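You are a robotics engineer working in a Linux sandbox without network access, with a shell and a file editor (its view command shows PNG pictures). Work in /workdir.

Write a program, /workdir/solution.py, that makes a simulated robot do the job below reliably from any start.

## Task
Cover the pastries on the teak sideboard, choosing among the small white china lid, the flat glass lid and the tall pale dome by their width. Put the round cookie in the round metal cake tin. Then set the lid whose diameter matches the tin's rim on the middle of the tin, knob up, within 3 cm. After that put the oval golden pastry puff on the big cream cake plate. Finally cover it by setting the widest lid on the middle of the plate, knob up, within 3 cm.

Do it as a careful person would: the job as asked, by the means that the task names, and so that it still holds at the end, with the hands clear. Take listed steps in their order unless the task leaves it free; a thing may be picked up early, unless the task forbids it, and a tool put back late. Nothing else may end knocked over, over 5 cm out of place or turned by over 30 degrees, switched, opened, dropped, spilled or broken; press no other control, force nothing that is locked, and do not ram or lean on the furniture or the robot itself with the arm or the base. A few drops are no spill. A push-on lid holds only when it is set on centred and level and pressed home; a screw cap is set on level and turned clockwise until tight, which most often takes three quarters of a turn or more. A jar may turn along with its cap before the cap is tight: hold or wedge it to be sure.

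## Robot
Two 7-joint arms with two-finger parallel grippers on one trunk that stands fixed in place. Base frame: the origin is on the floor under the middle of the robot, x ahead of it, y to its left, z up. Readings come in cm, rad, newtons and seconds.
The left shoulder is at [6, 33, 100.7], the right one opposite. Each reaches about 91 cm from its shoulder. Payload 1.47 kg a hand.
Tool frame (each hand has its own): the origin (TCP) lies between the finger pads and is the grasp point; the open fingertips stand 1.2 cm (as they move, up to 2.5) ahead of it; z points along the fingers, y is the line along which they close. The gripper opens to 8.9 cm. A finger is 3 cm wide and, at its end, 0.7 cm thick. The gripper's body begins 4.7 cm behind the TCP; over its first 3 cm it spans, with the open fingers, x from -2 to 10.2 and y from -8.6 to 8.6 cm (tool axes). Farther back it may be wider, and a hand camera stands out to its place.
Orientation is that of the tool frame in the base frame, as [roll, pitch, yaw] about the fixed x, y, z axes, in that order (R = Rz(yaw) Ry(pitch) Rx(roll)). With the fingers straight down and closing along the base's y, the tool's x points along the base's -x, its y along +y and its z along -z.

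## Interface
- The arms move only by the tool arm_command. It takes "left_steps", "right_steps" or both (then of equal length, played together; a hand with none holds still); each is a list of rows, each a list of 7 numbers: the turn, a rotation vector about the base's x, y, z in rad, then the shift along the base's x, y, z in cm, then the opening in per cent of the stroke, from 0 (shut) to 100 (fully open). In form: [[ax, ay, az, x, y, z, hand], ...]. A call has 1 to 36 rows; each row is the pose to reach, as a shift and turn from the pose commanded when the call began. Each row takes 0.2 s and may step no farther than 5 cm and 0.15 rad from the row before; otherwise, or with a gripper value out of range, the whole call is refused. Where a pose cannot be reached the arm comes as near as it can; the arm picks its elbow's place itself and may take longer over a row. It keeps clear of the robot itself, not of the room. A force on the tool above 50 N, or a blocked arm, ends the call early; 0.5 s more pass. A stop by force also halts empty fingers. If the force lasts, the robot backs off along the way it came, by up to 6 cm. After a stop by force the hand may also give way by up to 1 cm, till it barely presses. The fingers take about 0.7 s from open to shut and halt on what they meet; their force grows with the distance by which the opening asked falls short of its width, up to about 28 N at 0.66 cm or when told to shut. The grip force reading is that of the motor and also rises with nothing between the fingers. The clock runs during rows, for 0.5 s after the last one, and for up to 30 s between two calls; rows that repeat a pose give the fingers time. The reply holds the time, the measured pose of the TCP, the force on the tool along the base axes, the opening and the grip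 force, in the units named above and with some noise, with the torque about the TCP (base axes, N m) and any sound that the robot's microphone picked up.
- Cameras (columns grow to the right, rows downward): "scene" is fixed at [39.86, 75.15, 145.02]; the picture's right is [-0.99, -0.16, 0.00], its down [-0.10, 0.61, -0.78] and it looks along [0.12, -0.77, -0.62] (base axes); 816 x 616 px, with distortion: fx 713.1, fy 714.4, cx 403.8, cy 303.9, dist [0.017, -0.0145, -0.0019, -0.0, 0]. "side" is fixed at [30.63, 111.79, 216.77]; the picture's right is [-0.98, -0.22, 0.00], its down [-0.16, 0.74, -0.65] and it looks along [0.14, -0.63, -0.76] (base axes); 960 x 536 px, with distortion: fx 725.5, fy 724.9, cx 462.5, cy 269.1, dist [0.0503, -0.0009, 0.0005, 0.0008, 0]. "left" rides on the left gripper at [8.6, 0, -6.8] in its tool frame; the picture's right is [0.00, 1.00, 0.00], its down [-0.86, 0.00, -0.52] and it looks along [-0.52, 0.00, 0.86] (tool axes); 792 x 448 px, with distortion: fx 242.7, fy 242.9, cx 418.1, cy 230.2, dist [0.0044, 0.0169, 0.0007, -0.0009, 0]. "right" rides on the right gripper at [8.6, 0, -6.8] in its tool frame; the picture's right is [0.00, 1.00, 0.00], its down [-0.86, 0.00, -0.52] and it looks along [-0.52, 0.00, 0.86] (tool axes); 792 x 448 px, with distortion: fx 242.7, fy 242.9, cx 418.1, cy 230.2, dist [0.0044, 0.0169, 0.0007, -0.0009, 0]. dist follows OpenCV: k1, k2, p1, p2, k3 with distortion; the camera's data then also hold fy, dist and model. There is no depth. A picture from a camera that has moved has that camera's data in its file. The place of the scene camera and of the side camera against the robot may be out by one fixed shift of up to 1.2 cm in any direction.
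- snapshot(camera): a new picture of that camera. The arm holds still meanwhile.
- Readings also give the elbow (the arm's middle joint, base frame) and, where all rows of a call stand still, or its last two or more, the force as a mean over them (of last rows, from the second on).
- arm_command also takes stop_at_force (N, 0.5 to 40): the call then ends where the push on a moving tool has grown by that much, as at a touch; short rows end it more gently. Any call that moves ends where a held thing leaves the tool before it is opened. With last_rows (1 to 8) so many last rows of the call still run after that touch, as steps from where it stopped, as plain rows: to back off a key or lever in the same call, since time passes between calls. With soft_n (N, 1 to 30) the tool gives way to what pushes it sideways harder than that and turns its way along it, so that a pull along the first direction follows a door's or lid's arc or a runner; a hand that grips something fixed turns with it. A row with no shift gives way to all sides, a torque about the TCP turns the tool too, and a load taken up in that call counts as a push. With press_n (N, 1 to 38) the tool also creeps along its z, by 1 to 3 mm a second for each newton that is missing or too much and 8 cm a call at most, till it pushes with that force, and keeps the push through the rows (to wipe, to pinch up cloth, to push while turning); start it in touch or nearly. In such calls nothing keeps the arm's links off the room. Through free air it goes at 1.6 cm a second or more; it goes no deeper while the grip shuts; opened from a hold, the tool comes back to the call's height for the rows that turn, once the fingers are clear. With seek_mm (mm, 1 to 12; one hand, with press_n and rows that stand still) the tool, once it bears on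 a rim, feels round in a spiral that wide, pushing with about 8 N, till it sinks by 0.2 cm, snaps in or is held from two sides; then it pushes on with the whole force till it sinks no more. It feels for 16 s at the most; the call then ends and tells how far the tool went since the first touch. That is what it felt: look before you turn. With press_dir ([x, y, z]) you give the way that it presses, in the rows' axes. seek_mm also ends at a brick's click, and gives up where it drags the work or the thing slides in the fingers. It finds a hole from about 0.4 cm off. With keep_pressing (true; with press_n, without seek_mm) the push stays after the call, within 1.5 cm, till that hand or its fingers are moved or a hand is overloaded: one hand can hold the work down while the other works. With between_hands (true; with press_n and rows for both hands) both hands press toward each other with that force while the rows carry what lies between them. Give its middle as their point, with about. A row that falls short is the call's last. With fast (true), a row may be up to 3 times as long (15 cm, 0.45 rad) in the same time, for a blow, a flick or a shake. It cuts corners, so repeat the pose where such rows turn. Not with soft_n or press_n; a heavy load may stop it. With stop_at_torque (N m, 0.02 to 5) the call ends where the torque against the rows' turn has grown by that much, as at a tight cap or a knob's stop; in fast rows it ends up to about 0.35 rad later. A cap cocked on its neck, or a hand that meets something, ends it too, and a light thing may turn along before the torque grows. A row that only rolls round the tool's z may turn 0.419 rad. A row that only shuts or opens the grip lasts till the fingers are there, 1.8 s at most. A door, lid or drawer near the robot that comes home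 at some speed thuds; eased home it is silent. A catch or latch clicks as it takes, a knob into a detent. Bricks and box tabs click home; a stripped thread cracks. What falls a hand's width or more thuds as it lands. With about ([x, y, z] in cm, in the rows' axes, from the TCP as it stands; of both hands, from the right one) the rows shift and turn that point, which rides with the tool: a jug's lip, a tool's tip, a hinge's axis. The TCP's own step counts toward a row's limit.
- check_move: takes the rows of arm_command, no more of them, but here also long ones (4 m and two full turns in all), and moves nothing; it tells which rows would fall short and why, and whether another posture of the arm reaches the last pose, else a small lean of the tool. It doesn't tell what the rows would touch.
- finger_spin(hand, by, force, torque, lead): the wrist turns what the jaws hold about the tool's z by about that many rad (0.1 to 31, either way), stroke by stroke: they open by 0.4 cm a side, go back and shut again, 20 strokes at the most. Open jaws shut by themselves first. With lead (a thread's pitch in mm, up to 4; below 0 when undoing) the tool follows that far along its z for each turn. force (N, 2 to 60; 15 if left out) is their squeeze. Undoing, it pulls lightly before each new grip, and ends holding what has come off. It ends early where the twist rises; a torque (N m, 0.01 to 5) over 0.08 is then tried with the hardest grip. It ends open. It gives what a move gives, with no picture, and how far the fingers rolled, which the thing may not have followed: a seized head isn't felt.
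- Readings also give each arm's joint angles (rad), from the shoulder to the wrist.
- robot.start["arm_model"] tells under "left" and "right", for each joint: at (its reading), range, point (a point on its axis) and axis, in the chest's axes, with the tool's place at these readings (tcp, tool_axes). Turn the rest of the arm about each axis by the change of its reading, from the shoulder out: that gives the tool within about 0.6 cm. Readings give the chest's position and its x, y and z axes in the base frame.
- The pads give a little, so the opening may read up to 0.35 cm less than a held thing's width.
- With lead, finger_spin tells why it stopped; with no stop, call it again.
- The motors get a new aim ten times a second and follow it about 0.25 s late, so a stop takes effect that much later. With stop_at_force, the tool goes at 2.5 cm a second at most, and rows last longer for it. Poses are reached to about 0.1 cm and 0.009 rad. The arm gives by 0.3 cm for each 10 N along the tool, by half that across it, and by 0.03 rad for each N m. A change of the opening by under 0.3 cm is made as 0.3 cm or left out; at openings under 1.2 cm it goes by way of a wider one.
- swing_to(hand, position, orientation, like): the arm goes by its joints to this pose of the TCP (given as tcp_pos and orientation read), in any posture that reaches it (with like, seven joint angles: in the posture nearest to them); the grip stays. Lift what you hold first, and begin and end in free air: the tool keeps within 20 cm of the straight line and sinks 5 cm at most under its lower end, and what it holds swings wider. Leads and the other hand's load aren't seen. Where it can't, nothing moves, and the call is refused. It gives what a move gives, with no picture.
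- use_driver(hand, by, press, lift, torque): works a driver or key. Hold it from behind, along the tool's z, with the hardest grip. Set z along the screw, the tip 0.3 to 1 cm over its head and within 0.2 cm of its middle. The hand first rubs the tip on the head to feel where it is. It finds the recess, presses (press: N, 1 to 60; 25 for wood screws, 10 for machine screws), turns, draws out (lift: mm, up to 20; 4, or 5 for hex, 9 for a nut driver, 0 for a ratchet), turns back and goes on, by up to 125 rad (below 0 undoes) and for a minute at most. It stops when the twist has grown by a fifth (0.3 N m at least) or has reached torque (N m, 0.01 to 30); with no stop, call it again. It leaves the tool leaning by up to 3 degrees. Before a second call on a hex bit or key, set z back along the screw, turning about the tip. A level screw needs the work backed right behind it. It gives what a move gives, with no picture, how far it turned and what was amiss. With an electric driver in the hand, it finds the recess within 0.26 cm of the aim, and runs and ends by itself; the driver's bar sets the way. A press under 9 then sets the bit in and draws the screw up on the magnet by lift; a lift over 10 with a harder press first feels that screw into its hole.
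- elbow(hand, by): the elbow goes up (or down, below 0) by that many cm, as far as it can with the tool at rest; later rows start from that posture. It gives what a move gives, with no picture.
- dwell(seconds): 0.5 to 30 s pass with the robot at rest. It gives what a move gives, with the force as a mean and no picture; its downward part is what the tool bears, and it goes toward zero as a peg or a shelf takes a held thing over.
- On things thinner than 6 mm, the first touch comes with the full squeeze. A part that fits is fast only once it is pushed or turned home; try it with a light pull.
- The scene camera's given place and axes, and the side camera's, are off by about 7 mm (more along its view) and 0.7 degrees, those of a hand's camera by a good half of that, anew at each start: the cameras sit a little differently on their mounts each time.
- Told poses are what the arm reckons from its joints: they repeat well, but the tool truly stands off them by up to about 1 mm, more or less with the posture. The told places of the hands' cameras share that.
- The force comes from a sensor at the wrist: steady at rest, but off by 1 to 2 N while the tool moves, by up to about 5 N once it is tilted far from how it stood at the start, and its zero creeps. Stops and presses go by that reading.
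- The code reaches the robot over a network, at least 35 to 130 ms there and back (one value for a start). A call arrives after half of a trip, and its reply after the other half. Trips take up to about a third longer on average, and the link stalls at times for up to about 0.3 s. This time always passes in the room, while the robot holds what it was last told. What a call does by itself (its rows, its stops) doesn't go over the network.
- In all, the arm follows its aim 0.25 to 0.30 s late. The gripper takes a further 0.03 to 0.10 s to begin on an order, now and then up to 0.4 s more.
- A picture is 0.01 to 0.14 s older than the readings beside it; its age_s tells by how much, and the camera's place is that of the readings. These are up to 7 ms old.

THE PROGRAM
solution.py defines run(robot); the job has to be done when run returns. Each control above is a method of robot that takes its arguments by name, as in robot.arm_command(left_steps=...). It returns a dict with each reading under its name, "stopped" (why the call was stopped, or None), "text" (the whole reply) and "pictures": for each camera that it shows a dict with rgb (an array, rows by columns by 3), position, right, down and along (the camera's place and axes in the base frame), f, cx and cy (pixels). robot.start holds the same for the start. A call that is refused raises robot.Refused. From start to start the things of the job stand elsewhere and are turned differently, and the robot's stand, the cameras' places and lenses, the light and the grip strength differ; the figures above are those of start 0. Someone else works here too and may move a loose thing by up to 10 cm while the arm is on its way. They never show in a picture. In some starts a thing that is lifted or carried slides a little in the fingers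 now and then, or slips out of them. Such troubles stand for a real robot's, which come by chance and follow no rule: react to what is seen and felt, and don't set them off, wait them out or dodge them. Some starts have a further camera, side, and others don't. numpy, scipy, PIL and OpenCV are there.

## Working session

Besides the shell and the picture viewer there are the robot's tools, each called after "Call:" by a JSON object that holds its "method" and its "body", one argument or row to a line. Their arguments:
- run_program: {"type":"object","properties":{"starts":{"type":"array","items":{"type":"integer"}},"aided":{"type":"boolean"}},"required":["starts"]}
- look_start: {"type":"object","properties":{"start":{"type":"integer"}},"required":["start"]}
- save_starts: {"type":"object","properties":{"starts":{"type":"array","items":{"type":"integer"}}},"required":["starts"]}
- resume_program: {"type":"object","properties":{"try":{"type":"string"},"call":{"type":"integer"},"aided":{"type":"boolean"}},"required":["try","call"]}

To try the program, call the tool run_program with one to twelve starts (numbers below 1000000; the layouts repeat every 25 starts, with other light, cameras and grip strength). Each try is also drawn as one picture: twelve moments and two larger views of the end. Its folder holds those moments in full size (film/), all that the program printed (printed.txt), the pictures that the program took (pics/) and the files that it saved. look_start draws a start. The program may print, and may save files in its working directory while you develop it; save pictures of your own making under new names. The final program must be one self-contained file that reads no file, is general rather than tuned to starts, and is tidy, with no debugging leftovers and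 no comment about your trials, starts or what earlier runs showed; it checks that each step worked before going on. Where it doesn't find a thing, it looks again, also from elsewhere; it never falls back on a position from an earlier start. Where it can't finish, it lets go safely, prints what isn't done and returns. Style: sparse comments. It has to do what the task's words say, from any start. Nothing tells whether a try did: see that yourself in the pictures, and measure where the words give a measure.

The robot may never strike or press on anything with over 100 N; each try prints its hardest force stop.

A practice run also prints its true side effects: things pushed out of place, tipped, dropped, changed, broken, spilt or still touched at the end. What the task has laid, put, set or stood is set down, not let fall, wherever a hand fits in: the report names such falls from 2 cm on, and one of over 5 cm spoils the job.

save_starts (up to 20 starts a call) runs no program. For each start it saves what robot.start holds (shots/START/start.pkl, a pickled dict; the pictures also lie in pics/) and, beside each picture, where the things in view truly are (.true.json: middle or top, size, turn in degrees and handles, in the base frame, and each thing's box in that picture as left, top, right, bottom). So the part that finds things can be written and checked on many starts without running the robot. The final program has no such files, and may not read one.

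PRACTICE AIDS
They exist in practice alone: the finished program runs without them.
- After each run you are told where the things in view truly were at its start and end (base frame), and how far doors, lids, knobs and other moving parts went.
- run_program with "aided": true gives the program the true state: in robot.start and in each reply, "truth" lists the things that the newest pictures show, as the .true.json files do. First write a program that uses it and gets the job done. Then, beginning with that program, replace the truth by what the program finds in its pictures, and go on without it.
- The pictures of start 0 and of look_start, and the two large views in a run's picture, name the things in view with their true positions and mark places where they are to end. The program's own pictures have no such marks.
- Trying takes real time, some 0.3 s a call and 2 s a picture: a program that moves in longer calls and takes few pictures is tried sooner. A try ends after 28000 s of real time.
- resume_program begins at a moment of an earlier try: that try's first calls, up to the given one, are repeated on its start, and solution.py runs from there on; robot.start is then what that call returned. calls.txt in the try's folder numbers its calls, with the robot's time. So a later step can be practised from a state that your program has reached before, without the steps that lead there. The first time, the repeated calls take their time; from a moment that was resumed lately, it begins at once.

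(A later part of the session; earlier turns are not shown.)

Call:
{"method": "run_program", "body": {
  "starts": [35,44,37,48,47,46,27,29],
  "aided": true
}}

```text
start 35: the program did not end by itself; ended at 26 s after 16 calls; force stops 0; side effects: fresh cookie broken; picture: runs/007_start35/film.png
truly, at the start (base frame, cm): cashew cookie middle [28.6, -43.6, 83.4], turned 121.0 degrees; round cake tin middle [45.3, -38.2, 86.0], turned -135.0 degrees; glass pot lid middle [60.1, -51.6, 85.2], turned -135.0 degrees; curry puff middle [22.4, -50.3, 84.3], turned 108.0 degrees; cake plate middle [65.8, -23.3, 83.9], turned -135.0 degrees; cake dome middle [41.6, -61.3, 89.5], turned -135.0 degrees; back blind slat middle [55.8, -67.2, 145.5], turned to 0.0 degrees (shut -2.0, open 70.0); back blind slat middle [50.4, -72.6, 145.5], turned to 0.0 degrees (shut -2.0, open 70.0); back blind slat middle [61.2, -61.8, 145.5], turned to 0.0 degrees (shut -2.0, open 70.0); back blind slat middle [45.0, -78.0, 145.5], turned to 0.0 degrees (shut -2.0, open 70.0); back blind slat middle [66.6, -56.4, 145.5], turned to 0.0 degrees (shut -2.0, open 70.0); back blind slat middle [39.6, -83.4, 145.5], turned to 0.0 degrees (shut -2.0, open 70.0); back blind slat middle [72.1, -51.0, 145.5], turned to 0.0 degrees (shut -2.0, open 70.0)
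truly, at the end (base frame, cm): cashew cookie middle [-12601.6, -13023.8, -5999.6], turned 121.0 degrees; round cake tin middle [45.3, -38.2, 86.0], turned -135.0 degrees; glass pot lid middle [60.1, -51.6, 85.2], turned -135.0 degrees; curry puff middle [22.4, -50.3, 84.3], turned 108.0 degrees; cake plate middle [65.8, -23.3, 83.9], turned -135.0 degrees; cake dome middle [41.6, -61.3, 89.5], turned -135.0 degrees; thai tea box middle [37.2, -44.8, 52.1], turned -127.0 degrees; big black oven door middle [-3.1, -70.9, 103.1], turned to 0.0 degrees (shut 0.0, open 88.0); thai tea box middle [27.4, -54.4, 52.1], turned -142.0 degrees
truly, parts that move: back blind slat turns from -2 (shut) to 70 (open) degrees: 0 at the start, 0 to 0 on the way, 0 at the end; back blind slat turns from -2 (shut) to 70 (open) degrees: 0 at the start, 0 to 0 on the way, 0 at the end; back blind slat turns from -2 (shut) to 70 (open) degrees: 0 at the start, 0 to 0 on the way, 0 at the end; back blind slat turns from -2 (shut) to 70 (open) degrees: 0 at the start, 0 to 0 on the way, 0 at the end; back blind slat turns from -2 (shut) to 70 (open) degrees: 0 at the start, 0 to 0 on the way, 0 at the end; back blind slat turns from -2 (shut) to 70 (open) degrees: 0 at the start, 0 to 0 on the way, 0 at the end; back blind slat turns from -2 (shut) to 70 (open) degrees: 0 at the start, 0 to 0 on the way, 0 at the end; back blind slat turns from -2 (shut) to 70 (open) degrees: 0 at the start, 0 to 0 on the way, 0 at the end
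Trying again: the fingers missed the cookie

start 44: the program ran to its end; ended at 35 s after 29 calls; force stops 0; side effects: cashew cookie was let fall 3 cm into its place; picture: runs/007_start44/film.png
truly, at the start (base frame, cm): cashew cookie middle [65.7, -14.2, 83.4], turned 70.0 degrees; round cake tin middle [69.0, 0.0, 86.0], turned -90.0 degrees; glass pot lid middle [89.0, 1.0, 85.2], turned -90.0 degrees; curry puff middle [64.0, -25.0, 84.3], turned -90.0 degrees; cake plate middle [73.0, 25.0, 83.9], turned -90.0 degrees; cake dome middle [82.7, -19.0, 89.5], turned -90.0 degrees; china mug lid middle [62.0, 42.0, 84.5], turned -90.0 degrees
truly, at the end (base frame, cm): cashew cookie middle [66.3, -14.6, 83.4], turned 62.0 degrees; round cake tin middle [69.0, 0.0, 86.0], turned -90.0 degrees; glass pot lid middle [89.0, 1.0, 85.2], turned -90.0 degrees; curry puff middle [64.0, -25.0, 84.3], turned -90.0 degrees; cake plate middle [73.0, 25.0, 83.9], turned -90.0 degrees; cake dome middle [82.7, -19.0, 89.5], turned -90.0 degrees; big black oven door middle [58.0, -57.4, 103.1], turned to 0.0 degrees (shut 0.0, open 88.0); drinking glass middle [85.0, 42.0, 88.8], turned -90.0 degrees; china mug lid middle [62.0, 42.0, 84.5], turned -90.0 degrees; back blind slat middle [97.0, 9.9, 145.5], turned to 0.0 degrees (shut -2.0, open 70.0); back blind slat middle [97.0, 2.2, 145.5], turned to 0.0 degrees (shut -2.0, open 70.0); back blind slat middle [97.0, 17.5, 145.5], turned to 0.0 degrees (shut -2.0, open 70.0)
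truly, parts that move: big black oven door turns from 0 (shut) to 88 (open) degrees: 0 at the start, 0 to 0 on the way, 0 at the end; back blind slat turns from -2 (shut) to 70 (open) degrees: 0 at the start, 0 to 0 on the way, 0 at the end; back blind slat turns from -2 (shut) to 70 (open) degrees: 0 at the start, 0 to 0 on the way, 0 at the end; teak sideboard eighth door turns from 0 (shut) to 100 (open) degrees: 0 at the start, 0 to 0 on the way, 0 at the end; back blind slat turns from -2 (shut) to 70 (open) degrees: 0 at the start, 0 to 0 on the way, 0 at the end
Trying again: the cookie slipped out
STUCK the arm fell short

start 37: the program did not end by itself; ended at 31 s after 18 calls; force stops 0; side effects: fresh cookie broken; picture: runs/007_start37/film.png
truly, at the start (base frame, cm): cashew cookie middle [55.9, -22.0, 83.4], turned -104.0 degrees; round cake tin middle [59.0, -5.0, 86.0], turned -90.0 degrees; glass pot lid middle [79.0, -4.0, 85.2], turned -90.0 degrees; curry puff middle [49.3, -25.7, 84.3], turned -80.0 degrees; cake plate middle [63.0, 20.0, 83.9], turned -90.0 degrees; cake dome middle [72.7, -24.0, 89.5], turned -90.0 degrees; china mug lid middle [52.0, 37.0, 84.5], turned -90.0 degrees; drinking glass middle [61.0, 45.0, 88.8], turned -90.0 degrees
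truly, at the end (base frame, cm): cashew cookie middle [295.0, -18130.0, -5999.6], turned -104.0 degrees; round cake tin middle [59.0, -5.0, 86.0], turned -90.0 degrees; glass pot lid middle [79.0, -4.0, 85.2], turned -90.0 degrees; curry puff middle [49.3, -25.7, 84.3], turned -80.0 degrees; cake plate middle [63.0, 20.0, 83.9], turned -90.0 degrees; cake dome middle [72.7, -24.0, 89.5], turned -90.0 degrees; big black oven door middle [48.0, -62.3, 103.1], turned to 0.0 degrees (shut 0.0, open 88.0); pink towel middle [56.4, -66.0, 117.3], its own corners [[45.9, -33.8, 103.7], [47.1, -100.9, 104.9], [77.2, -98.2, 113.3], [77.1, -34.3, 113.0]], 69% lying open; thai tea box middle [58.0, -15.4, 52.1], turned -82.0 degrees; thai tea box middle [57.9, -29.1, 52.1], turned -97.0 degrees
truly, parts that move: big black oven door turns from 0 (shut) to 88 (open) degrees: 0 at the start, 0 to 0 on the way, 0 at the end; back blind slat turns from -2 (shut) to 70 (open) degrees: 0 at the start, 0 to 0 on the way, 0 at the end; back blind slat turns from -2 (shut) to 70 (open) degrees: 0 at the start, 0 to 0 on the way, 0 at the end; teak sideboard eighth door turns from 0 (shut) to 100 (open) degrees: 0 at the start, 0 to 0 on the way, 0 at the end
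Trying again: the fingers missed the cookie

start 48: the program did not end by itself; ended at 28 s after 17 calls; force stops 0; side effects: fresh cookie broken; picture: runs/007_start48/film.png
truly, at the start (base frame, cm): cashew cookie middle [49.4, -11.3, 83.4], turned 24.0 degrees; round cake tin middle [59.0, 5.0, 86.0], turned -90.0 degrees; glass pot lid middle [79.0, 6.0, 85.2], turned -90.0 degrees; curry puff middle [58.4, -18.5, 84.3], turned 75.0 degrees; cake plate middle [63.0, 30.0, 83.9], turned -90.0 degrees; cake dome middle [72.7, -14.0, 89.5], turned -90.0 degrees; china mug lid middle [52.0, 47.0, 84.5], turned -90.0 degrees; drinking glass middle [61.0, 55.0, 88.8], turned -90.0 degrees; big black oven door middle [48.0, -52.4, 103.1], turned to 0.0 degrees (shut 0.0, open 88.0)
truly, at the end (base frame, cm): cashew cookie middle [291.3, -18120.1, -5999.6], turned 24.0 degrees; round cake tin middle [59.0, 5.0, 86.0], turned -90.0 degrees; glass pot lid middle [79.0, 6.0, 85.2], turned -90.0 degrees; curry puff middle [58.4, -18.5, 84.3], turned 75.0 degrees; cake plate middle [63.0, 30.0, 83.9], turned -90.0 degrees; cake dome middle [72.7, -14.0, 89.5], turned -90.0 degrees; big black oven door middle [48.0, -52.4, 103.1], turned to 0.0 degrees (shut 0.0, open 88.0); pink towel middle [56.4, -56.0, 117.3], its own corners [[46.2, -24.0, 103.6], [47.1, -90.9, 104.9], [77.2, -88.2, 113.3], [77.1, -24.3, 113.0]], 68% lying open; thai tea box middle [58.0, -5.4, 52.1], turned -82.0 degrees; thai tea box middle [57.9, -19.1, 52.1], turned -97.0 degrees
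truly, parts that move: big black oven door turns from 0 (shut) to 88 (open) degrees: 0 at the start, 0 to 0 on the way, 0 at the end; back blind slat turns from -2 (shut) to 70 (open) degrees: 0 at the start, 0 to 0 on the way, 0 at the end; back blind slat turns from -2 (shut) to 70 (open) degrees: 0 at the start, 0 to 0 on the way, 0 at the end; teak sideboard eighth door turns from 0 (shut) to 100 (open) degrees: 0 at the start, 0 to 0 on the way, 0 at the end
Trying again: the fingers missed the cookie

start 47: the program ran to its end; ended at 139 s after 114 calls; force stops 0; side effects: none; picture: runs/007_start47/film.png
truly, at the start (base frame, cm): cashew cookie middle [50.1, -14.8, 83.4], turned 79.0 degrees; round cake tin middle [59.0, 0.0, 86.0], turned -90.0 degrees; glass pot lid middle [79.0, 1.0, 85.2], turned -90.0 degrees; curry puff middle [57.9, -25.0, 84.3], turned -101.0 degrees; cake plate middle [63.0, 25.0, 83.9], turned -90.0 degrees; cake dome middle [72.7, -19.0, 89.5], turned -90.0 degrees; china mug lid middle [52.0, 42.0, 84.5], turned -90.0 degrees; drinking glass middle [61.0, 50.0, 88.8], turned -90.0 degrees; drinking glass middle [75.0, 42.0, 88.8], turned -90.0 degrees; big black oven door middle [48.0, -57.4, 103.1], turned to 0.0 degrees (shut 0.0, open 88.0); drinking glass middle [71.0, 50.0, 88.8], turned -90.0 degrees
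truly, at the end (base frame, cm): cashew cookie middle [59.0, 0.0, 83.7], turned 78.0 degrees; round cake tin middle [59.0, 0.0, 86.0], turned -90.0 degrees; glass pot lid middle [58.9, 0.1, 91.2], turned -88.0 degrees; cake plate middle [63.0, 25.0, 83.9], turned -90.0 degrees; cake dome middle [63.0, 25.1, 90.5], turned -90.0 degrees; big black oven door middle [48.0, -57.4, 103.1], turned to 0.0 degrees (shut 0.0, open 88.0); pink towel middle [56.4, -61.0, 117.3], its own corners [[45.9, -28.8, 103.7], [47.0, -95.9, 104.9], [77.2, -93.2, 113.3], [77.1, -29.3, 113.0]], 69% lying open; drinking glass middle [75.0, 42.0, 88.8], turned -90.0 degrees; china mug lid middle [52.0, 42.0, 84.5], turned -90.0 degrees; back blind slat middle [87.0, 9.9, 145.5], turned to 0.0 degrees (shut -2.0, open 70.0); back blind slat middle [87.0, 17.5, 145.5], turned to 0.0 degrees (shut -2.0, open 70.0); back blind slat middle [87.0, 2.2, 145.5], turned to 0.0 degrees (shut -2.0, open 70.0)
truly, parts that move: big black oven door turns from 0 (shut) to 88 (open) degrees: 0 at the start, 0 to 0 on the way, 0 at the end; back blind slat turns from -2 (shut) to 70 (open) degrees: 0 at the start, 0 to 0 on the way, 0 at the end; back blind slat turns from -2 (shut) to 70 (open) degrees: 0 at the start, 0 to 0 on the way, 0 at the end; teak sideboard eighth door turns from 0 (shut) to 100 (open) degrees: 0 at the start, 0 to 0 on the way, 0 at the end; back blind slat turns from -2 (shut) to 70 (open) degrees: 0 at the start, 0 to 0 on the way, 0 at the end; back blind slat turns from -2 (shut) to 70 (open) degrees: 0 at the start, 0 to 0 on the way, 0 at the end; back blind slat turns from -2 (shut) to 70 (open) degrees: 0 at the start, 0 to 0 on the way, 0 at the end; back blind slat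 turns from -2 (shut) to 70 (open) degrees: 0 at the start, 0 to 0 on the way, 0 at the end

start 46: the program did not end by itself; ended at 25 s after 17 calls; force stops 0; side effects: fresh cookie broken; picture: runs/007_start46/film.png
truly, at the start (base frame, cm): cashew cookie middle [52.6, -20.1, 83.4], turned -178.0 degrees; round cake tin middle [54.0, -5.0, 86.0], turned -90.0 degrees; glass pot lid middle [74.0, -4.0, 85.2], turned -90.0 degrees; curry puff middle [51.7, -30.4, 84.3], turned 166.0 degrees; cake plate middle [58.0, 20.0, 83.9], turned -90.0 degrees; cake dome middle [67.7, -24.0, 89.5], turned -90.0 degrees; china mug lid middle [47.0, 37.0, 84.5], turned -90.0 degrees; drinking glass middle [56.0, 45.0, 88.8], turned -90.0 degrees; big black oven door middle [43.0, -62.4, 103.1], turned to 0.0 degrees (shut 0.0, open 88.0); drinking glass middle [70.0, 37.0, 88.8], turned -90.0 degrees
truly, at the end (base frame, cm): cashew cookie middle [286.3, -18130.1, -5999.6], turned -178.0 degrees; round cake tin middle [54.0, -5.0, 86.0], turned -90.0 degrees; glass pot lid middle [74.0, -4.0, 85.2], turned -90.0 degrees; curry puff middle [51.7, -30.4, 84.3], turned 166.0 degrees; cake plate middle [58.0, 20.0, 83.9], turned -90.0 degrees; cake dome middle [67.7, -24.0, 89.5], turned -90.0 degrees; big black oven door middle [43.0, -62.4, 103.1], turned to 0.0 degrees (shut 0.0, open 88.0); pink towel middle [51.4, -66.0, 117.3], its own corners [[40.9, -33.8, 103.7], [42.0, -100.9, 104.9], [72.2, -98.2, 113.3], [72.1, -34.3, 113.0]], 69% lying open; thai tea box middle [53.0, -15.4, 52.1], turned -82.0 degrees; thai tea box middle [52.8, -29.1, 52.1], turned -97.0 degrees
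truly, parts that move: big black oven door turns from 0 (shut) to 88 (open) degrees: 0 at the start, 0 to 0 on the way, 0 at the end; back blind slat turns from -2 (shut) to 70 (open) degrees: 0 at the start, 0 to 0 on the way, 0 at the end; back blind slat turns from -2 (shut) to 70 (open) degrees: 0 at the start, 0 to 0 on the way, 0 at the end; teak sideboard eighth door turns from 0 (shut) to 100 (open) degrees: 0 at the start, 0 to 0 on the way, 0 at the end
Trying again: the fingers missed the cookie

start 27: the program ran to its end; ended at 154 s after 114 calls; force stops 0; side effects: none; picture: runs/007_start27/film.png
truly, at the start (base frame, cm): cashew cookie middle [59.6, -13.8, 83.4], turned 41.0 degrees; round cake tin middle [64.0, 0.0, 86.0], turned -90.0 degrees; glass pot lid middle [84.0, 1.0, 85.2], turned -90.0 degrees; curry puff middle [57.9, -24.6, 84.3], turned -164.0 degrees; cake plate middle [68.0, 25.0, 83.9], turned -90.0 degrees; cake dome middle [77.7, -19.0, 89.5], turned -90.0 degrees; big black oven door middle [53.0, -57.4, 103.1], turned to 0.0 degrees (shut 0.0, open 88.0); china mug lid middle [57.0, 42.0, 84.5], turned -90.0 degrees; pink towel middle [61.4, -61.0, 117.3], its own corners [[50.9, -28.8, 103.7], [52.0, -95.9, 104.9], [82.2, -93.3, 113.3], [82.1, -29.3, 113.0]], 69% lying open; drinking glass middle [66.0, 50.0, 88.8], turned -90.0 degrees
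truly, at the end (base frame, cm): cashew cookie middle [64.1, 0.1, 83.7], turned 41.0 degrees; round cake tin middle [64.0, 0.0, 86.0], turned -90.0 degrees; glass pot lid middle [64.0, -0.2, 91.2], turned -92.0 degrees; cake plate middle [68.0, 25.0, 83.9], turned -90.0 degrees; cake dome middle [68.2, 25.0, 90.5], turned -91.0 degrees; big black oven door middle [53.0, -57.4, 103.1], turned to 0.0 degrees (shut 0.0, open 88.0); drinking glass middle [80.0, 42.0, 88.8], turned -90.0 degrees; pink towel middle [61.4, -61.0, 117.3], its own corners [[50.9, -28.8, 103.7], [52.0, -95.9, 104.9], [82.2, -93.3, 113.3], [82.1, -29.3, 113.0]], 69% lying open; china mug lid middle [57.0, 42.0, 84.5], turned -90.0 degrees; back blind slat middle [92.0, 9.9, 145.5], turned to 0.0 degrees (shut -2.0, open 70.0)
truly, parts that move: big black oven door turns from 0 (shut) to 88 (open) degrees: 0 at the start, 0 to 0 on the way, 0 at the end; teak sideboard eighth door turns from 0 (shut) to 100 (open) degrees: 0 at the start, 0 to 0 on the way, 0 at the end; back blind slat turns from -2 (shut) to 70 (open) degrees: 0 at the start, 0 to 0 on the way, 0 at the end; back blind slat turns from -2 (shut) to 70 (open) degrees: 0 at the start, 0 to 0 on the way, 0 at the end; back blind slat turns from -2 (shut) to 70 (open) degrees: 0 at the start, 0 to 0 on the way, 0 at the end; back blind slat turns from -2 (shut) to 70 (open) degrees: 0 at the start, 0 to 0 on the way, 0 at the end; back blind slat turns from -2 (shut) to 70 (open) degrees: 0 at the start, 0 to 0 on the way, 0 at the end; back blind slat turns from -2 (shut) to 70 (open) degrees: 0 at the start, 0 to 0 on the way, 0 at the end

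start 29: the program did not end by itself; ended at 25 s after 17 calls; force stops 0; side effects: fresh cookie broken; picture: runs/007_start29/film.png
truly, at the start (base frame, cm): cashew cookie middle [55.5, -15.0, 83.4], turned 9.0 degrees; round cake tin middle [59.0, 0.0, 86.0], turned -90.0 degrees; glass pot lid middle [79.0, 1.0, 85.2], turned -90.0 degrees; curry puff middle [56.5, -23.3, 84.3], turned 142.0 degrees; cake plate middle [63.0, 25.0, 83.9], turned -90.0 degrees; cake dome middle [72.7, -19.0, 89.5], turned -90.0 degrees; china mug lid middle [52.0, 42.0, 84.5], turned -90.0 degrees
truly, at the end (base frame, cm): cashew cookie middle [291.3, -18125.1, -5999.6], turned 9.0 degrees; round cake tin middle [59.0, 0.0, 86.0], turned -90.0 degrees; glass pot lid middle [79.0, 1.0, 85.2], turned -90.0 degrees; curry puff middle [56.5, -23.3, 84.3], turned 142.0 degrees; cake plate middle [63.0, 25.0, 83.9], turned -90.0 degrees; cake dome middle [72.7, -19.0, 89.5], turned -90.0 degrees; big black oven door middle [48.0, -57.4, 103.1], turned to 0.0 degrees (shut 0.0, open 88.0); pink towel middle [56.4, -61.0, 117.3], its own corners [[45.9, -28.8, 103.7], [47.0, -95.9, 104.9], [77.2, -93.2, 113.3], [77.1, -29.3, 113.0]], 69% lying open; thai tea box middle [58.0, -10.4, 52.1], turned -82.0 degrees; thai tea box middle [57.8, -24.1, 52.1], turned -97.0 degrees
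truly, parts that move: big black oven door turns from 0 (shut) to 88 (open) degrees: 0 at the start, 0 to 0 on the way, 0 at the end; back blind slat turns from -2 (shut) to 70 (open) degrees: 0 at the start, 0 to 0 on the way, 0 at the end; back blind slat turns from -2 (shut) to 70 (open) degrees: 0 at the start, 0 to 0 on the way, 0 at the end; teak sideboard eighth door turns from 0 (shut) to 100 (open) degrees: 0 at the start, 0 to 0 on the way, 0 at the end
Trying again: the fingers missed the cookie
```

```bash
cd /workdir; cut -c1-150 runs/007_start44/trace.txt | sed 's/  */ /g'; echo; sed -n '3,200p' runs/007_start47/trace.txt | sed 's/  */ /g; s/the force on the tool changed.*/FORCE/' | cut -c1-130
```

```text
2.5 r n7 [ 27.22 -35.21 113.1 ] [ -0. 3. 161.] F[0.3, -0.6, -0.6] gap 8.89 0.0N 
6.0 l n13 [ 50.85 8.96 109.43] [ -1. 8. -91.] F[-0.2, 0.4, 0.1] gap 8.89 0.1N 
9.3 l n13 [ 68.06 4.98 112.25] [-0. 17. -3.] F[-0.3, -0.1, 0.1] gap 8.89 0.1N 
 MOVED back blind slat [ 97. 2.2 145.5] -> [ 97. 9.9 145.5] yaw None tilt None
 MOVED back blind slat [ 97. 9.9 145.5] -> [ 97. 2.2 145.5] yaw None tilt None
 MOVED back blind slat [ 97. 2.2 145.5] -> [ 97. 9.9 145.5] yaw None tilt None
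PLAN cookie left cost 30.4 hd -69 tilt 16 roll 0 swing 4 short 0.0 aside [0.48 0.97] span 4.9 skew -69 V [0. 0. 0. 0.] H 90.4 cpu 0.25
PLAN cookie right cost 36.9 hd 120 tilt -11 roll 0 swing 20 short 0.0 aside [1.83 0.3 ] span 4.9 skew -60 V [0. 0. 0. 0.] H 90.4 cpu 0.25
13.4 l n11 [ 65.75 -12. 95.3 ] [ 0. 16. -69.] F[0.2, -0.4, 0.1] gap 6.48 0.2N 
15.1 l n3 [ 65.64 -14.14 88.56] [ -0. 16. -69.] F[-0.4, -0.4, 0.3] gap 6.48 0.0N 
 MOVED thai tea box [ 79.1 -10.3 52.1] -> [ 78.9 -24.2 52.1] yaw -86.0 tilt 0
 MOVED thai tea box [ 78.9 -24.2 52.1] -> [78.8 3. 52.1] yaw -95.0 tilt 0
16.9 l n5 [ 65.78 -14.49 86.36] [ -0. 16. -68.] F[-0.2, -0.2, 0.0] gap 6.48 0.1N 
19.4 l n8 [ 65.85 -14.56 85.33] [ 0. 16. -69.] F[-0.5, 0.0, 0.8] gap 6.52 0.0N in row 8 (left hand): the force on the tool changed by as much as wa
20.3 l n1 [ 65.84 -14.55 85.63] [ 0. 16. -69.] F[-0.2, -0.4, 0.0] gap 6.48 0.1N 
 MOVED thai tea box [78.8 3. 52.1] -> [ 79.1 -10.3 52.1] yaw -85.0 tilt 0
 MOVED thai tea box [ 79.1 -10.3 52.1] -> [ 78.9 -24.2 52.1] yaw -86.0 tilt 0
 MOVED thai tea box [ 78.9 -24.2 52.1] -> [78.8 3. 52.1] yaw -95.0 tilt 0
21.8 l n2 [ 65.84 -14.56 85.64] [ 0. 16. -69.] F[-0.1, -0.2, 0.0] gap 5.29 0.0N 
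22.9 l n2 [ 65.84 -14.56 85.66] [ 0. 16. -69.] F[0.0, -0.5, 0.6] gap 4.97 1.4N 
24.2 l n2 [ 65.87 -14.62 86.01] [ 0. 16. -69.] F[-0.1, -0.4, 4.2] gap 4.72 3.5N 
25.5 l n2 [ 65.88 -14.64 86. ] [ 0. 16. -69.] F[-0.8, 0.1, 4.6] gap 4.72 13.0N 
27.3 l n7 [ 65.83 -14.41 92.25] [ 0. 16. -69.] F[-0.1, -0.4, -0.1] gap 4.28 0.1N in row 6 (left hand): the held thing left the tool; the commanded 
Trying again: the cookie slipped out
28.6 l n2 [ 65.83 -14.45 92.27] [ 0. 16. -69.] F[0.0, -0.3, -0.1] gap 5.87 0.1N 
30.0 l n3 [ 65.38 -13.7 96.27] [ 0. 16. -69.] F[-0.1, -0.4, 0.1] gap 5.87 0.0N 
STUCK the arm fell short
 MOVED cashew cookie [ 65.7 -14.2 83.4] -> [ 66.3 -14.6 83.4] yaw 62.0 tilt 0
33.8 l n10 [ 68.5 9.57 111.92] [ 0. 16. -3.] F[-0.2, -0.8, -0.1] gap 5.87 0.0N 
 MOVED back blind slat [ 97. 9.9 145.5] -> [ 97. 2.2 145.5] yaw None tilt None
 MOVED back blind slat [ 97. 2.2 145.5] -> [ 97. 17.5 145.5] yaw None tilt None
 MOVED back blind slat [ 97. 17.5 145.5] -> [ 97. 9.9 145.5] yaw None tilt None
 MOVED back blind slat [ 97. 9.9 145.5] -> [ 97. 2.2 145.5] yaw None tilt None
 MOVED back blind slat [ 97. 2.2 145.5] -> [ 97. 17.5 145.5] yaw None tilt None
 MOVED back blind slat [ 97. 17.5 145.5] -> [ 97. 9.9 145.5] yaw None tilt None
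 MOVED back blind slat [ 97. 9.9 145.5] -> [ 97. 2.2 145.5] yaw None tilt None
 MOVED back blind slat [ 97. 2.2 145.5] -> [ 97. 17.5 145.5] yaw None tilt None
 MOVED back blind slat [ 97. 17.5 145.5] -> [ 97. 9.9 145.5] yaw None tilt None
 MOVED back blind slat [ 97. 9.9 145.5] -> [ 97. 2.2 145.5] yaw None tilt None
 MOVED back blind slat [ 97. 2.2 145.5] -> [ 97. 17.5 145.5] yaw None tilt None

2.4 r n7 [ 27.27 -35.19 113.1 ] [ -0. 2. 160.] F[-0.3, 0.1, 0.4] gap 8.88 0.0N 
5.7 l n13 [ 47.63 15.41 107.17] [ -1. 7. -91.] F[0.0, 0.3, 0.2] gap 8.88 0.1N 
8.8 l n12 [ 58.13 5.06 112.15] [ 0. 17. -3.] F[0.3, -0.7, 0.0] gap 8.88 0.0N 
 MOVED back blind slat [ 87. 2.2 145.5] -> [ 87. 9.9 145.5] yaw None tilt None
 MOVED back blind slat [ 87. 9.9 145.5] -> [ 87. 2.2 145.5] yaw None tilt None
 MOVED back blind slat [ 87. 2.2 145.5] -> [ 87. 9.9 145.5] yaw None tilt None
PLAN cookie left cost 9.5 hd 16 tilt 1 roll 0 swing -0 short 0.0 aside [0.82 0.04] span 4.9 skew 16 V [0. 0. 0. 0.] H 90.4 cpu 0.1
11.7 l n9 [ 50.78 -14.89 95.36] [ 0. 1. 16.] F[-0.1, -0.5, 0.0] gap 6.48 0.0N 
 MOVED thai tea box [ 58. -10.4 52.1] -> [ 57.8 -24.1 52.1] yaw -97.0 tilt 0
13.1 l n3 [ 50.04 -14.78 88.2 ] [-0. 1. 16.] F[0.4, -0.2, 0.0] gap 6.48 0.1N 
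 MOVED thai tea box [ 57.8 -24.1 52.1] -> [ 58. -10.4 52.1] yaw -82.0 tilt 0
 MOVED thai tea box [ 58. -10.4 52.1] -> [ 57.8 -24.1 52.1] yaw -97.0 tilt 0
 MOVED thai tea box [ 57.8 -24.1 52.1] -> [58.2 2.9 52.1] yaw -82.0 tilt 0
14.8 l n5 [ 50. -14.84 86.17] [ 0. 1. 16.] F[0.1, -0.1, -0.1] gap 6.48 0.1N 
17.0 l n8 [ 50.09 -14.82 85.08] [ 0. 1. 16.] F[0.5, -0.1, 0.3] gap 6.48 0.1N in row 8 (left hand): FORCE
17.8 l n1 [ 50.08 -14.84 85.39] [ 0. 1. 16.] F[0.2, 0.1, -0.4] gap 6.48 0.1N 
 MOVED thai tea box [58.2 2.9 52.1] -> [ 58. -10.4 52.1] yaw -82.0 tilt 0
 MOVED thai tea box [ 58. -10.4 52.1] -> [ 57.8 -24.1 52.1] yaw -97.0 tilt 0
 MOVED thai tea box [ 57.8 -24.1 52.1] -> [58.2 2.9 52.1] yaw -82.0 tilt 0
19.0 l n2 [ 50.05 -14.81 85.36] [ 0. 1. 16.] F[0.5, 0.0, -0.1] gap 5.28 0.0N 
20.0 l n2 [ 50.05 -14.82 85.39] [ 0. 1. 16.] F[0.2, -0.1, 0.4] gap 4.88 0.0N 
21.7 l n2 [ 50.05 -14.81 85.41] [ 0. 1. 16.] F[0.5, -0.2, 0.2] gap 4.88 6.1N 
23.6 l n7 [ 50.03 -14.78 92.7 ] [-0. 1. 15.] F[0.2, 0.1, 0.0] gap 4.88 6.2N 
 MOVED thai tea box [58.2 2.9 52.1] -> [ 58. -10.4 52.1] yaw -82.0 tilt 0
 MOVED thai tea box [ 58. -10.4 52.1] -> [ 57.8 -24.1 52.1] yaw -97.0 tilt 0
 MOVED thai tea box [ 57.8 -24.1 52.1] -> [58.2 2.9 52.1] yaw -82.0 tilt 0
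 MOVED thai tea box [58.2 2.9 52.1] -> [ 58. -10.4 52.1] yaw -82.0 tilt 0
 MOVED thai tea box [ 58. -10.4 52.1] -> [ 57.8 -24.1 52.1] yaw -97.0 tilt 0
 MOVED thai tea box [ 57.8 -24.1 52.1] -> [58.2 2.9 52.1] yaw -82.0 tilt 0
 MOVED thai tea box [58.2 2.9 52.1] -> [ 58. -10.4 52.1] yaw -82.0 tilt 0
 MOVED thai tea box [ 58. -10.4 52.1] -> [ 57.8 -24.1 52.1] yaw -97.0 tilt 0
 MOVED thai tea box [ 57.8 -24.1 52.1] -> [58.2 2.9 52.1] yaw -82.0 tilt 0
 MOVED thai tea box [58.2 2.9 52.1] -> [ 58. -10.4 52.1] yaw -82.0 tilt 0
 MOVED thai tea box [ 58. -10.4 52.1] -> [ 57.8 -24.1 52.1] yaw -97.0 tilt 0
 MOVED thai tea box [ 57.8 -24.1 52.1] -> [58.2 2.9 52.1] yaw -82.0 tilt 0
26.1 l n7 [59.01 -0.03 92.67] [-0. 1. 16.] F[0.1, -0.1, -0.5] gap 4.88 6.0N 
 MOVED thai tea box [58.2 2.9 52.1] -> [68.8 3. 52.1] yaw -95.0 tilt 0
 MOVED thai tea box [68.8 3. 52.1] -> [ 58. -10.4 52.1] yaw -82.0 tilt 0
 MOVED drinking glass [71. 50. 88.8] -> [75. 42. 88.8] yaw -90.0 tilt 180
 MOVED thai tea box [ 58. -10.4 52.1] -> [58.2 2.9 52.1] yaw -82.0 tilt 0
 MOVED thai tea box [58.2 2.9 52.1] -> [68.8 3. 52.1] yaw -95.0 tilt 0
 MOVED thai tea box [68.8 3. 52.1] -> [ 58. -10.4 52.1] yaw -82.0 tilt 0
 MOVED thai tea box [ 58. -10.4 52.1] -> [58.2 2.9 52.1] yaw -82.0 tilt 0
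 MOVED thai tea box [58.2 2.9 52.1] -> [68.8 3. 52.1] yaw -95.0 tilt 0
 MOVED thai tea box [68.8 3. 52.1] -> [ 58. -10.4 52.1] yaw -82.0 tilt 0
 MOVED thai tea box [ 58. -10.4 52.1] -> [58.2 2.9 52.1] yaw -82.0 tilt 0
 MOVED thai tea box [58.2 2.9 52.1] -> [68.8 3. 52.1] yaw -95.0 tilt 0
 MOVED thai tea box [68.8 3. 52.1] -> [ 58. -10.4 52.1] yaw -82.0 tilt 0
27.6 l n3 [58.94 0.02 87.37] [ 0. 1. 15.] F[0.2, -0.1, -0.6] gap 4.88 6.4N 
29.7 l n10 [58.97 -0.04 85.69] [ 0. 1. 15.] F[0.3, -0.4, 0.2] gap 4.88 6.7N in row 8 (left hand): FORCE
30.9 l n2 [58.96 -0.04 85.69] [ 0. 1. 15.] F[0.1, -0.3, -0.1] gap 5.88 0.1N 
32.2 l n3 [58.92 0.01 95.77] [ 0. 1. 15.] F[0.1, -0.4, -0.3] gap 5.88 0.0N 
 MOVED cashew cookie [59. 0. 90.7] -> [59. 0. 83.7] yaw 78.0 tilt 0
 MOVED thai tea box [ 58. -10.4 52.1] -> [58.2 2.9 52.1] yaw -82.0 tilt 0
 MOVED thai tea box [58.2 2.9 52.1] -> [68.8 3. 52.1] yaw -95.0 tilt 0
 MOVED thai tea box [68.8 3. 52.1] -> [ 58. -10.4 52.1] yaw -82.0 tilt 0
PLAN glass lid left cost 10.2 hd -9 tilt 45 roll 0 swing -2 short 0.1 aside [0.14 0.13] span 3.5 skew -9 V [-0.8 5. -7.7 18. ] H 9
35.2 l n8 [74.23 1.91 96.46] [-0. 45. -9.] F[-0.2, 0.3, -0.4] gap 5.88 0.2N 
 MOVED thai tea box [ 58. -10.4 52.1] -> [68.8 3. 52.1] yaw -95.0 tilt 0
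36.4 l n2 [76.91 1.32 90.69] [ 0. 46. -9.] F[-0.1, -0.1, -0.4] gap 5.88 0.1N 
 MOVED thai tea box [68.8 3. 52.1] -> [58.2 2.9 52.1] yaw -82.0 tilt 0
 MOVED thai tea box [58.2 2.9 52.1] -> [ 58. -10.4 52.1] yaw -82.0 tilt 0
38.2 l n6 [78.37 1.09 88.35] [-0. 46. -9.] F[0.0, 0.3, -0.5] gap 5.88 0.1N 
 MOVED thai tea box [ 58. -10.4 52.1] -> [68.8 3. 52.1] yaw -95.0 tilt 0
 MOVED thai tea box [68.8 3. 52.1] -> [58.2 2.9 52.1] yaw -82.0 tilt 0
 MOVED thai tea box [58.2 2.9 52.1] -> [ 58. -10.4 52.1] yaw -82.0 tilt 0
40.0 l n2 [78.35 1.09 88.37] [-0. 46. -9.] F[-1.3, 0.8, 0.3] gap 3.52 26.4N 
44.8 l n20 [70.59 19.12 96.7 ] [ 0. 45. -10.] F[-0.1, 0.0, -2.8] gap 3.52 27.1N 
 MOVED drinking glass [75. 42. 88.8] -> [71. 50. 88.8] yaw -90.0 tilt 180
 MOVED drinking glass [71. 50. 88.8] -> [61. 50. 88.8] yaw -90.0 tilt 180
 MOVED drinking glass [61. 50. 88.8] -> [75. 42. 88.8] yaw -90.0 tilt 180
 MOVED drinking glass [75. 42. 88.8] -> [71. 50. 88.8] yaw -90.0 tilt 180
 MOVED drinking glass [71. 50. 88.8] -> [61. 50. 88.8] yaw -90.0 tilt 180
 MOVED drinking glass [61. 50. 88.8] -> [75. 42. 88.8] yaw -90.0 tilt 180
 MOVED drinking glass [75. 42. 88.8] -> [71. 50. 88.8] yaw -90.0 tilt 180
 MOVED drinking glass [71. 50. 88.8] -> [61. 50. 88.8] yaw -90.0 tilt 180
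 MOVED drinking glass [61. 50. 88.8] -> [75. 42. 88.8] yaw -90.0 tilt 180
 MOVED drinking glass [75. 42. 88.8] -> [71. 50. 88.8] yaw -90.0 tilt 180
 MOVED drinking glass [71. 50. 88.8] -> [61. 50. 88.8] yaw -90.0 tilt 180
49.8 l n10 [58.39 0.17 96.75] [ -0. 45. -11.] F[0.2, 0.4, -2.9] gap 3.48 26.8N 
 MOVED thai tea box [ 58. -10.4 52.1] -> [58.2 2.9 52.1] yaw -82.0 tilt 0
52.5 l n1 [58.22 0.18 96.09] [ -0. 45. -11.] F[-0.3, 0.4, -2.6] gap 3.48 27.1N 
55.0 l n10 [58.24 0.22 94.47] [ -0. 46. -11.] F[0.0, 0.1, -2.7] gap 3.48 26.6N in row 9 (left hand): FORCE
56.4 l n2 [58.26 0.11 94.45] [ 0. 45. -11.] F[-0.2, 0.3, 0.0] gap 5.52 0.1N 
58.4 l n3 [ 54.74 0.84 102.96] [ -0. 45. -11.] F[0.5, 0.5, 0.1] gap 5.52 0.1N 
 MOVED glass pot lid [58.9 0.1 93.5] -> [58.9 0.1 91.2] yaw -88.0 tilt 0
PLAN puff left cost 41.2 hd -29 tilt 32 roll -8 swing -2 short 0.3 aside [0.17 1.32] span 6.6 skew 72 V [-1.2 2.1 -1.5 7.1] H 94.8
PLAN binds s1:0.7@2/b15 s13:0.9@2/b0 miss 0.02 @ 7 of 16
PLAN puff right cost 78.7 hd -35 tilt 46 roll -14 swing 55 short 0.0 aside [1. 2.77] span 6.4 skew 66 V [-1.2 2.1 -1.5 7.1] H 94.8
PLAN binds s13:0.4@2/b5 miss 0.02 @ 10 of 16
PLAN puff left cost 38.6 hd -24 tilt 24 roll -12 swing -0 short 0.1 aside [-0.3 1.5] span 6.7 skew 77 V [-1.2 2.1 -1.5 7.1] H 94.8
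66.5 l n8 [ 55.82 -20.97 95.64] [-11. 24. -25.] F[0.0, -0.5, -0.3] gap 8.32 0.1N 
 MOVED thai tea box [58.2 2.9 52.1] -> [ 57.8 -24.1 52.1] yaw -97.0 tilt 0
 MOVED thai tea box [ 57.8 -24.1 52.1] -> [ 58. -10.4 52.1] yaw -82.0 tilt 0
68.8 l n3 [ 57.19 -23.67 89.09] [-12. 24. -24.] F[0.1, 0.0, -0.5] gap 8.32 0.1N 
 MOVED curry puff [ 57.9 -25. 84.3] -> [ 55.4 -18.9 84.3] yaw -100.0 tilt 0
 MOVED thai tea box [ 58. -10.4 52.1] -> [ 57.8 -24.1 52.1] yaw -97.0 tilt 0
 MOVED thai tea box [ 57.8 -24.1 52.1] -> [ 58. -10.4 52.1] yaw -82.0 tilt 0
70.7 l n3 [ 56.12 -22.28 96.67] [-12. 24. -24.] F[-0.5, -0.1, -0.3] gap 8.32 0.1N 
PLAN puff left cost 16.2 hd -100 tilt 10 roll 8 swing 19 short 0.1 aside [0.03 0.04] span 3.8 skew 0 V [0.1 0.6 0.1 0.9] H 94.8 cp
74.4 l n12 [ 54.5 -17.39 95.98] [ 8. 10. -100.] F[0.3, 0.3, -0.2] gap 5.44 0.0N 
 MOVED thai tea box [ 58. -10.4 52.1] -> [ 57.8 -24.1 52.1] yaw -97.0 tilt 0
 MOVED thai tea box [ 57.8 -24.1 52.1] -> [ 58. -10.4 52.1] yaw -82.0 tilt 0
76.6 l n2 [ 55. -18.08 89.08] [ 8. 11. -99.] F[0.0, 0.1, -0.6] gap 5.44 0.0N 
 MOVED thai tea box [ 58. -10.4 52.1] -> [ 57.8 -24.1 52.1] yaw -97.0 tilt 0
 MOVED thai tea box [ 57.8 -24.1 52.1] -> [ 58. -10.4 52.1] yaw -82.0 tilt 0
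 MOVED thai tea box [ 58. -10.4 52.1] -> [58.2 2.9 52.1] yaw -82.0 tilt 0
 MOVED thai tea box [58.2 2.9 52.1] -> [68.8 3. 52.1] yaw -95.0 tilt 0
79.0 l n6 [ 55.23 -18.62 86.16] [ 8. 11. -99.] F[0.1, 0.3, -0.3] gap 5.44 0.1N 
 MOVED thai tea box [68.8 3. 52.1] -> [ 57.8 -24.1 52.1] yaw -97.0 tilt 0
 MOVED thai tea box [ 57.8 -24.1 52.1] -> [ 58. -10.4 52.1] yaw -82.0 tilt 0
 MOVED thai tea box [ 58. -10.4 52.1] -> [58.2 2.9 52.1] yaw -82.0 tilt 0
 MOVED thai tea box [58.2 2.9 52.1] -> [68.8 3. 52.1] yaw -95.0 tilt 0
80.7 l n2 [ 55.22 -18.66 86.25] [ 8. 10. -100.] F[-0.2, -0.5, -0.4] gap 4.12 0.1N 
82.4 l n2 [ 55.22 -18.67 86.25] [ 8. 10. -100.] F[-0.2, -0.1, -0.4] gap 3.84 0.1N 
83.6 l n2 [ 55.22 -18.67 86.27] [ 8. 10. -100.] F[-0.1, -0.3, 0.0] gap 3.64 2.4N 
85.0 l n2 [ 55.22 -18.66 86.28] [ 8. 10. -100.] F[-0.2, 0.0, 2.0] gap 3.52 9.3N 
87.8 l n10 [ 55.26 -17.63 97.91] [ 7. 11. -99.] F[0.3, 0.1, -1.0] gap 3.52 8.7N 
95.0 l n18 [62.62 25.29 98.01] [ 8. 11. -81.] F[0.0, 0.2, -0.7] gap 3.52 8.3N 
 MOVED drinking glass [61. 50. 88.8] -> [75. 42. 88.8] yaw -90.0 tilt 180
 MOVED drinking glass [75. 42. 88.8] -> [61. 50. 88.8] yaw -90.0 tilt 180
 MOVED drinking glass [61. 50. 88.8] -> [71. 50. 88.8] yaw -90.0 tilt 180
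 MOVED drinking glass [71. 50. 88.8] -> [75. 42. 88.8] yaw -90.0 tilt 180
 MOVED drinking glass [75. 42. 88.8] -> [61. 50. 88.8] yaw -90.0 tilt 180
 MOVED drinking glass [61. 50. 88.8] -> [71. 50. 88.8] yaw -90.0 tilt 180
 MOVED drinking glass [71. 50. 88.8] -> [75. 42. 88.8] yaw -90.0 tilt 180
 MOVED drinking glass [75. 42. 88.8] -> [61. 50. 88.8] yaw -90.0 tilt 180
 MOVED drinking glass [61. 50. 88.8] -> [71. 50. 88.8] yaw -90.0 tilt 180
 MOVED drinking glass [71. 50. 88.8] -> [75. 42. 88.8] yaw -90.0 tilt 180
 MOVED drinking glass [75. 42. 88.8] -> [61. 50. 88.8] yaw -90.0 tilt 180
 MOVED drinking glass [61. 50. 88.8] -> [71. 50. 88.8] yaw -90.0 tilt 180
98.1 l n4 [62.58 25.28 89.04] [ 8. 10. -81.] F[0.0, 0.5, -0.8] gap 3.52 8.4N 
100.6 l n10 [62.52 25.22 87.11] [ 8. 10. -81.] F[0.1, 0.4, 0.3] gap 3.52 8.8N in row 9 (left hand): FORCE
102.2 l n2 [62.52 25.21 87.1 ] [ 8. 10. -81.] F[0.0, 0.0, -0.1] gap 4.84 0.1N 
103.6 l n3 [61.7 25.98 97.01] [ 8. 10. -80.] F[0.6, 0.3, -0.4] gap 4.84 0.1N 
 MOVED curry puff [62.9 25.1 96. ] -> [62.8 25. 85.1] yaw -79.0 tilt 0
 MOVED drinking glass [71. 50. 88.8] -> [75. 42. 88.8] yaw -90.0 tilt 180
 MOVED drinking glass [75. 42. 88.8] -> [61. 50. 88.8] yaw -90.0 tilt 180
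 MOVED drinking glass [61. 50. 88.8] -> [71. 50. 88.8] yaw -90.0 tilt 180
PLAN dome left cost 0.2 hd -76 tilt 48 roll 0 swing 1 short 0.0 aside [0.15 0.06] span 2.4 skew -76 V [-4.7 0.1 -2.8 1. ] H 94.8 c
108.6 l n13 [ 71.6 -13.9 104.83] [ -0. 49. -76.] F[-0.3, 0.2, 0.0] gap 4.84 0.0N 
 MOVED back blind slat [ 87. 9.9 145.5] -> [ 87. -13.1 145.5] yaw None tilt None
 MOVED back blind slat [ 87. -13.1 145.5] -> [ 87. -20.7 145.5] yaw None tilt None
 MOVED back blind slat [ 87. -20.7 145.5] -> [ 87. -5.4 145.5] yaw None tilt None
111.1 l n2 [ 72.25 -16.84 98.94] [ 0. 48. -76.] F[-0.1, 0.3, 0.0] gap 4.84 0.0N 
113.5 l n6 [ 72.47 -18.37 96.7 ] [ 0. 48. -76.] F[-0.3, 0.4, 0.0] gap 4.84 0.0N 
115.4 l n2 [ 72.48 -18.36 96.73] [ 0. 48. -76.] F[0.0, 0.7, 0.1] gap 2.52 26.9N 
119.0 l n13 [ 69.74 -17.31 108.5 ] [ 0. 48. -76.] F[0.1, -0.1, -2.3] gap 2.52 26.8N 
 MOVED back blind slat [ 87. -5.4 145.5] -> [ 87. -20.7 145.5] yaw None tilt None
 MOVED back blind slat [ 87. -20.7 145.5] -> [ 87. -13.1 145.5] yaw None tilt None
 MOVED back blind slat [ 87. -13.1 145.5] -> [ 87. -28.4 145.5] yaw None tilt None
 MOVED back blind slat [ 87. -28.4 145.5] -> [ 87. -5.4 145.5] yaw None tilt None
 MOVED back blind slat [ 87. -5.4 145.5] -> [ 87. -36. 145.5] yaw None tilt None
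 MOVED back blind slat [ 87. -36. 145.5] -> [ 87. -20.7 145.5] yaw None tilt None
 MOVED back blind slat [ 87. -20.7 145.5] -> [ 87. -13.1 145.5] yaw None tilt None
 MOVED back blind slat [ 87. -13.1 145.5] -> [ 87. -28.4 145.5] yaw None tilt None
 MOVED back blind slat [ 87. -28.4 145.5] -> [ 87. -5.4 145.5] yaw None tilt None
 MOVED back blind slat [ 87. -5.4 145.5] -> [ 87. -36. 145.5] yaw None tilt None
 MOVED back blind slat [ 87. -36. 145.5] -> [ 87. -20.7 145.5] yaw None tilt None
 MOVED back blind slat [ 87. -20.7 145.5] -> [ 87. -13.1 145.5] yaw None tilt None
 MOVED back blind slat [ 87. -13.1 145.5] -> [ 87. -28.4 145.5] yaw None tilt None
 MOVED back blind slat [ 87. -28.4 145.5] -> [ 87. -5.4 145.5] yaw None tilt None
 MOVED back blind slat [ 87. -5.4 145.5] -> [ 87. -36. 145.5] yaw None tilt None
 MOVED back blind slat [ 87. -36. 145.5] -> [ 87. -20.7 145.5] yaw None tilt None
 MOVED back blind slat [ 87. -20.7 145.5] -> [ 87. -13.1 145.5] yaw None tilt None
 MOVED back blind slat [ 87. -13.1 145.5] -> [ 87. -28.4 145.5] yaw None tilt None
 MOVED back blind slat [ 87. -28.4 145.5] -> [ 87. -5.4 145.5] yaw None tilt None
 MOVED back blind slat [ 87. -5.4 145.5] -> [ 87. -36. 145.5] yaw None tilt None
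124.7 l n18 [ 62.79 25.68 108.57] [ 0. 48. -75.] F[0.1, 0.5, -2.6] gap 2.52 26.9N 
 MOVED drinking glass [71. 50. 88.8] -> [75. 42. 88.8] yaw -90.0 tilt 180
 MOVED drinking glass [75. 42. 88.8] -> [61. 50. 88.8] yaw -90.0 tilt 180
 MOVED drinking glass [61. 50. 88.8] -> [71. 50. 88.8] yaw -90.0 tilt 180
 MOVED back blind slat [ 87. -36. 145.5] -> [ 87. 25.2 145.5] yaw None tilt None
 MOVED back blind slat [ 87. 25.2 145.5] -> [ 87. 32.8 145.5] yaw None tilt None
 MOVED back blind slat [ 87. 32.8 145.5] -> [ 87. 17.5 145.5] yaw None tilt None
 MOVED drinking glass [71. 50. 88.8] -> [75. 42. 88.8] yaw -90.0 tilt 180
 MOVED drinking glass [75. 42. 88.8] -> [61. 50. 88.8] yaw -90.0 tilt 180
 MOVED drinking glass [61. 50. 88.8] -> [71. 50. 88.8] yaw -90.0 tilt 180
 MOVED back blind slat [ 87. 17.5 145.5] -> [ 87. 25.2 145.5] yaw None tilt None
 MOVED back blind slat [ 87. 25.2 145.5] -> [ 87. 32.8 145.5] yaw None tilt None
 MOVED back blind slat [ 87. 32.8 145.5] -> [ 87. 17.5 145.5] yaw None tilt None
 MOVED drinking glass [71. 50. 88.8] -> [75. 42. 88.8] yaw -90.0 tilt 180
 MOVED drinking glass [75. 42. 88.8] -> [61. 50. 88.8] yaw -90.0 tilt 180
 MOVED drinking glass [61. 50. 88.8] -> [71. 50. 88.8] yaw -90.0 tilt 180
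 MOVED back blind slat [ 87. 17.5 145.5] -> [ 87. 25.2 145.5] yaw None tilt None
 MOVED back blind slat [ 87. 25.2 145.5] -> [ 87. 32.8 145.5] yaw None tilt None
 MOVED back blind slat [ 87. 32.8 145.5] -> [ 87. 17.5 145.5] yaw None tilt None
 MOVED drinking glass [71. 50. 88.8] -> [75. 42. 88.8] yaw -90.0 tilt 180
 MOVED drinking glass [75. 42. 88.8] -> [61. 50. 88.8] yaw -90.0 tilt 180
 MOVED drinking glass [61. 50. 88.8] -> [71. 50. 88.8] yaw -90.0 tilt 180
 MOVED back blind slat [ 87. 17.5 145.5] -> [ 87. 25.2 145.5] yaw None tilt None
 MOVED back blind slat [ 87. 25.2 145.5] -> [ 87. 32.8 145.5] yaw None tilt None
 MOVED back blind slat [ 87. 32.8 145.5] -> [ 87. 17.5 145.5] yaw None tilt None
127.6 l n4 [62.76 25.72 99.61] [ 0. 48. -75.] F[0.1, 0.1, -2.0] gap 2.52 26.9N 
130.1 l n10 [62.82 25.7 97.97] [ 0. 48. -75.] F[0.1, -0.3, -0.4] gap 2.52 27.0N in row 9 (left hand): FORCE
131.4 l n2 [62.82 25.7 97.97] [ 0. 48. -75.] F[0.2, -0.1, 0.1] gap 4.56 0.0N 
132.8 l n3 [ 61.89 29.26 106.3 ] [ 0. 48. -75.] F[0.4, 0.5, -0.2] gap 4.56 0.0N 
 MOVED cake dome [ 63. 25. 101.1] -> [63. 25.1 90.5] yaw -90.0 tilt 0
```

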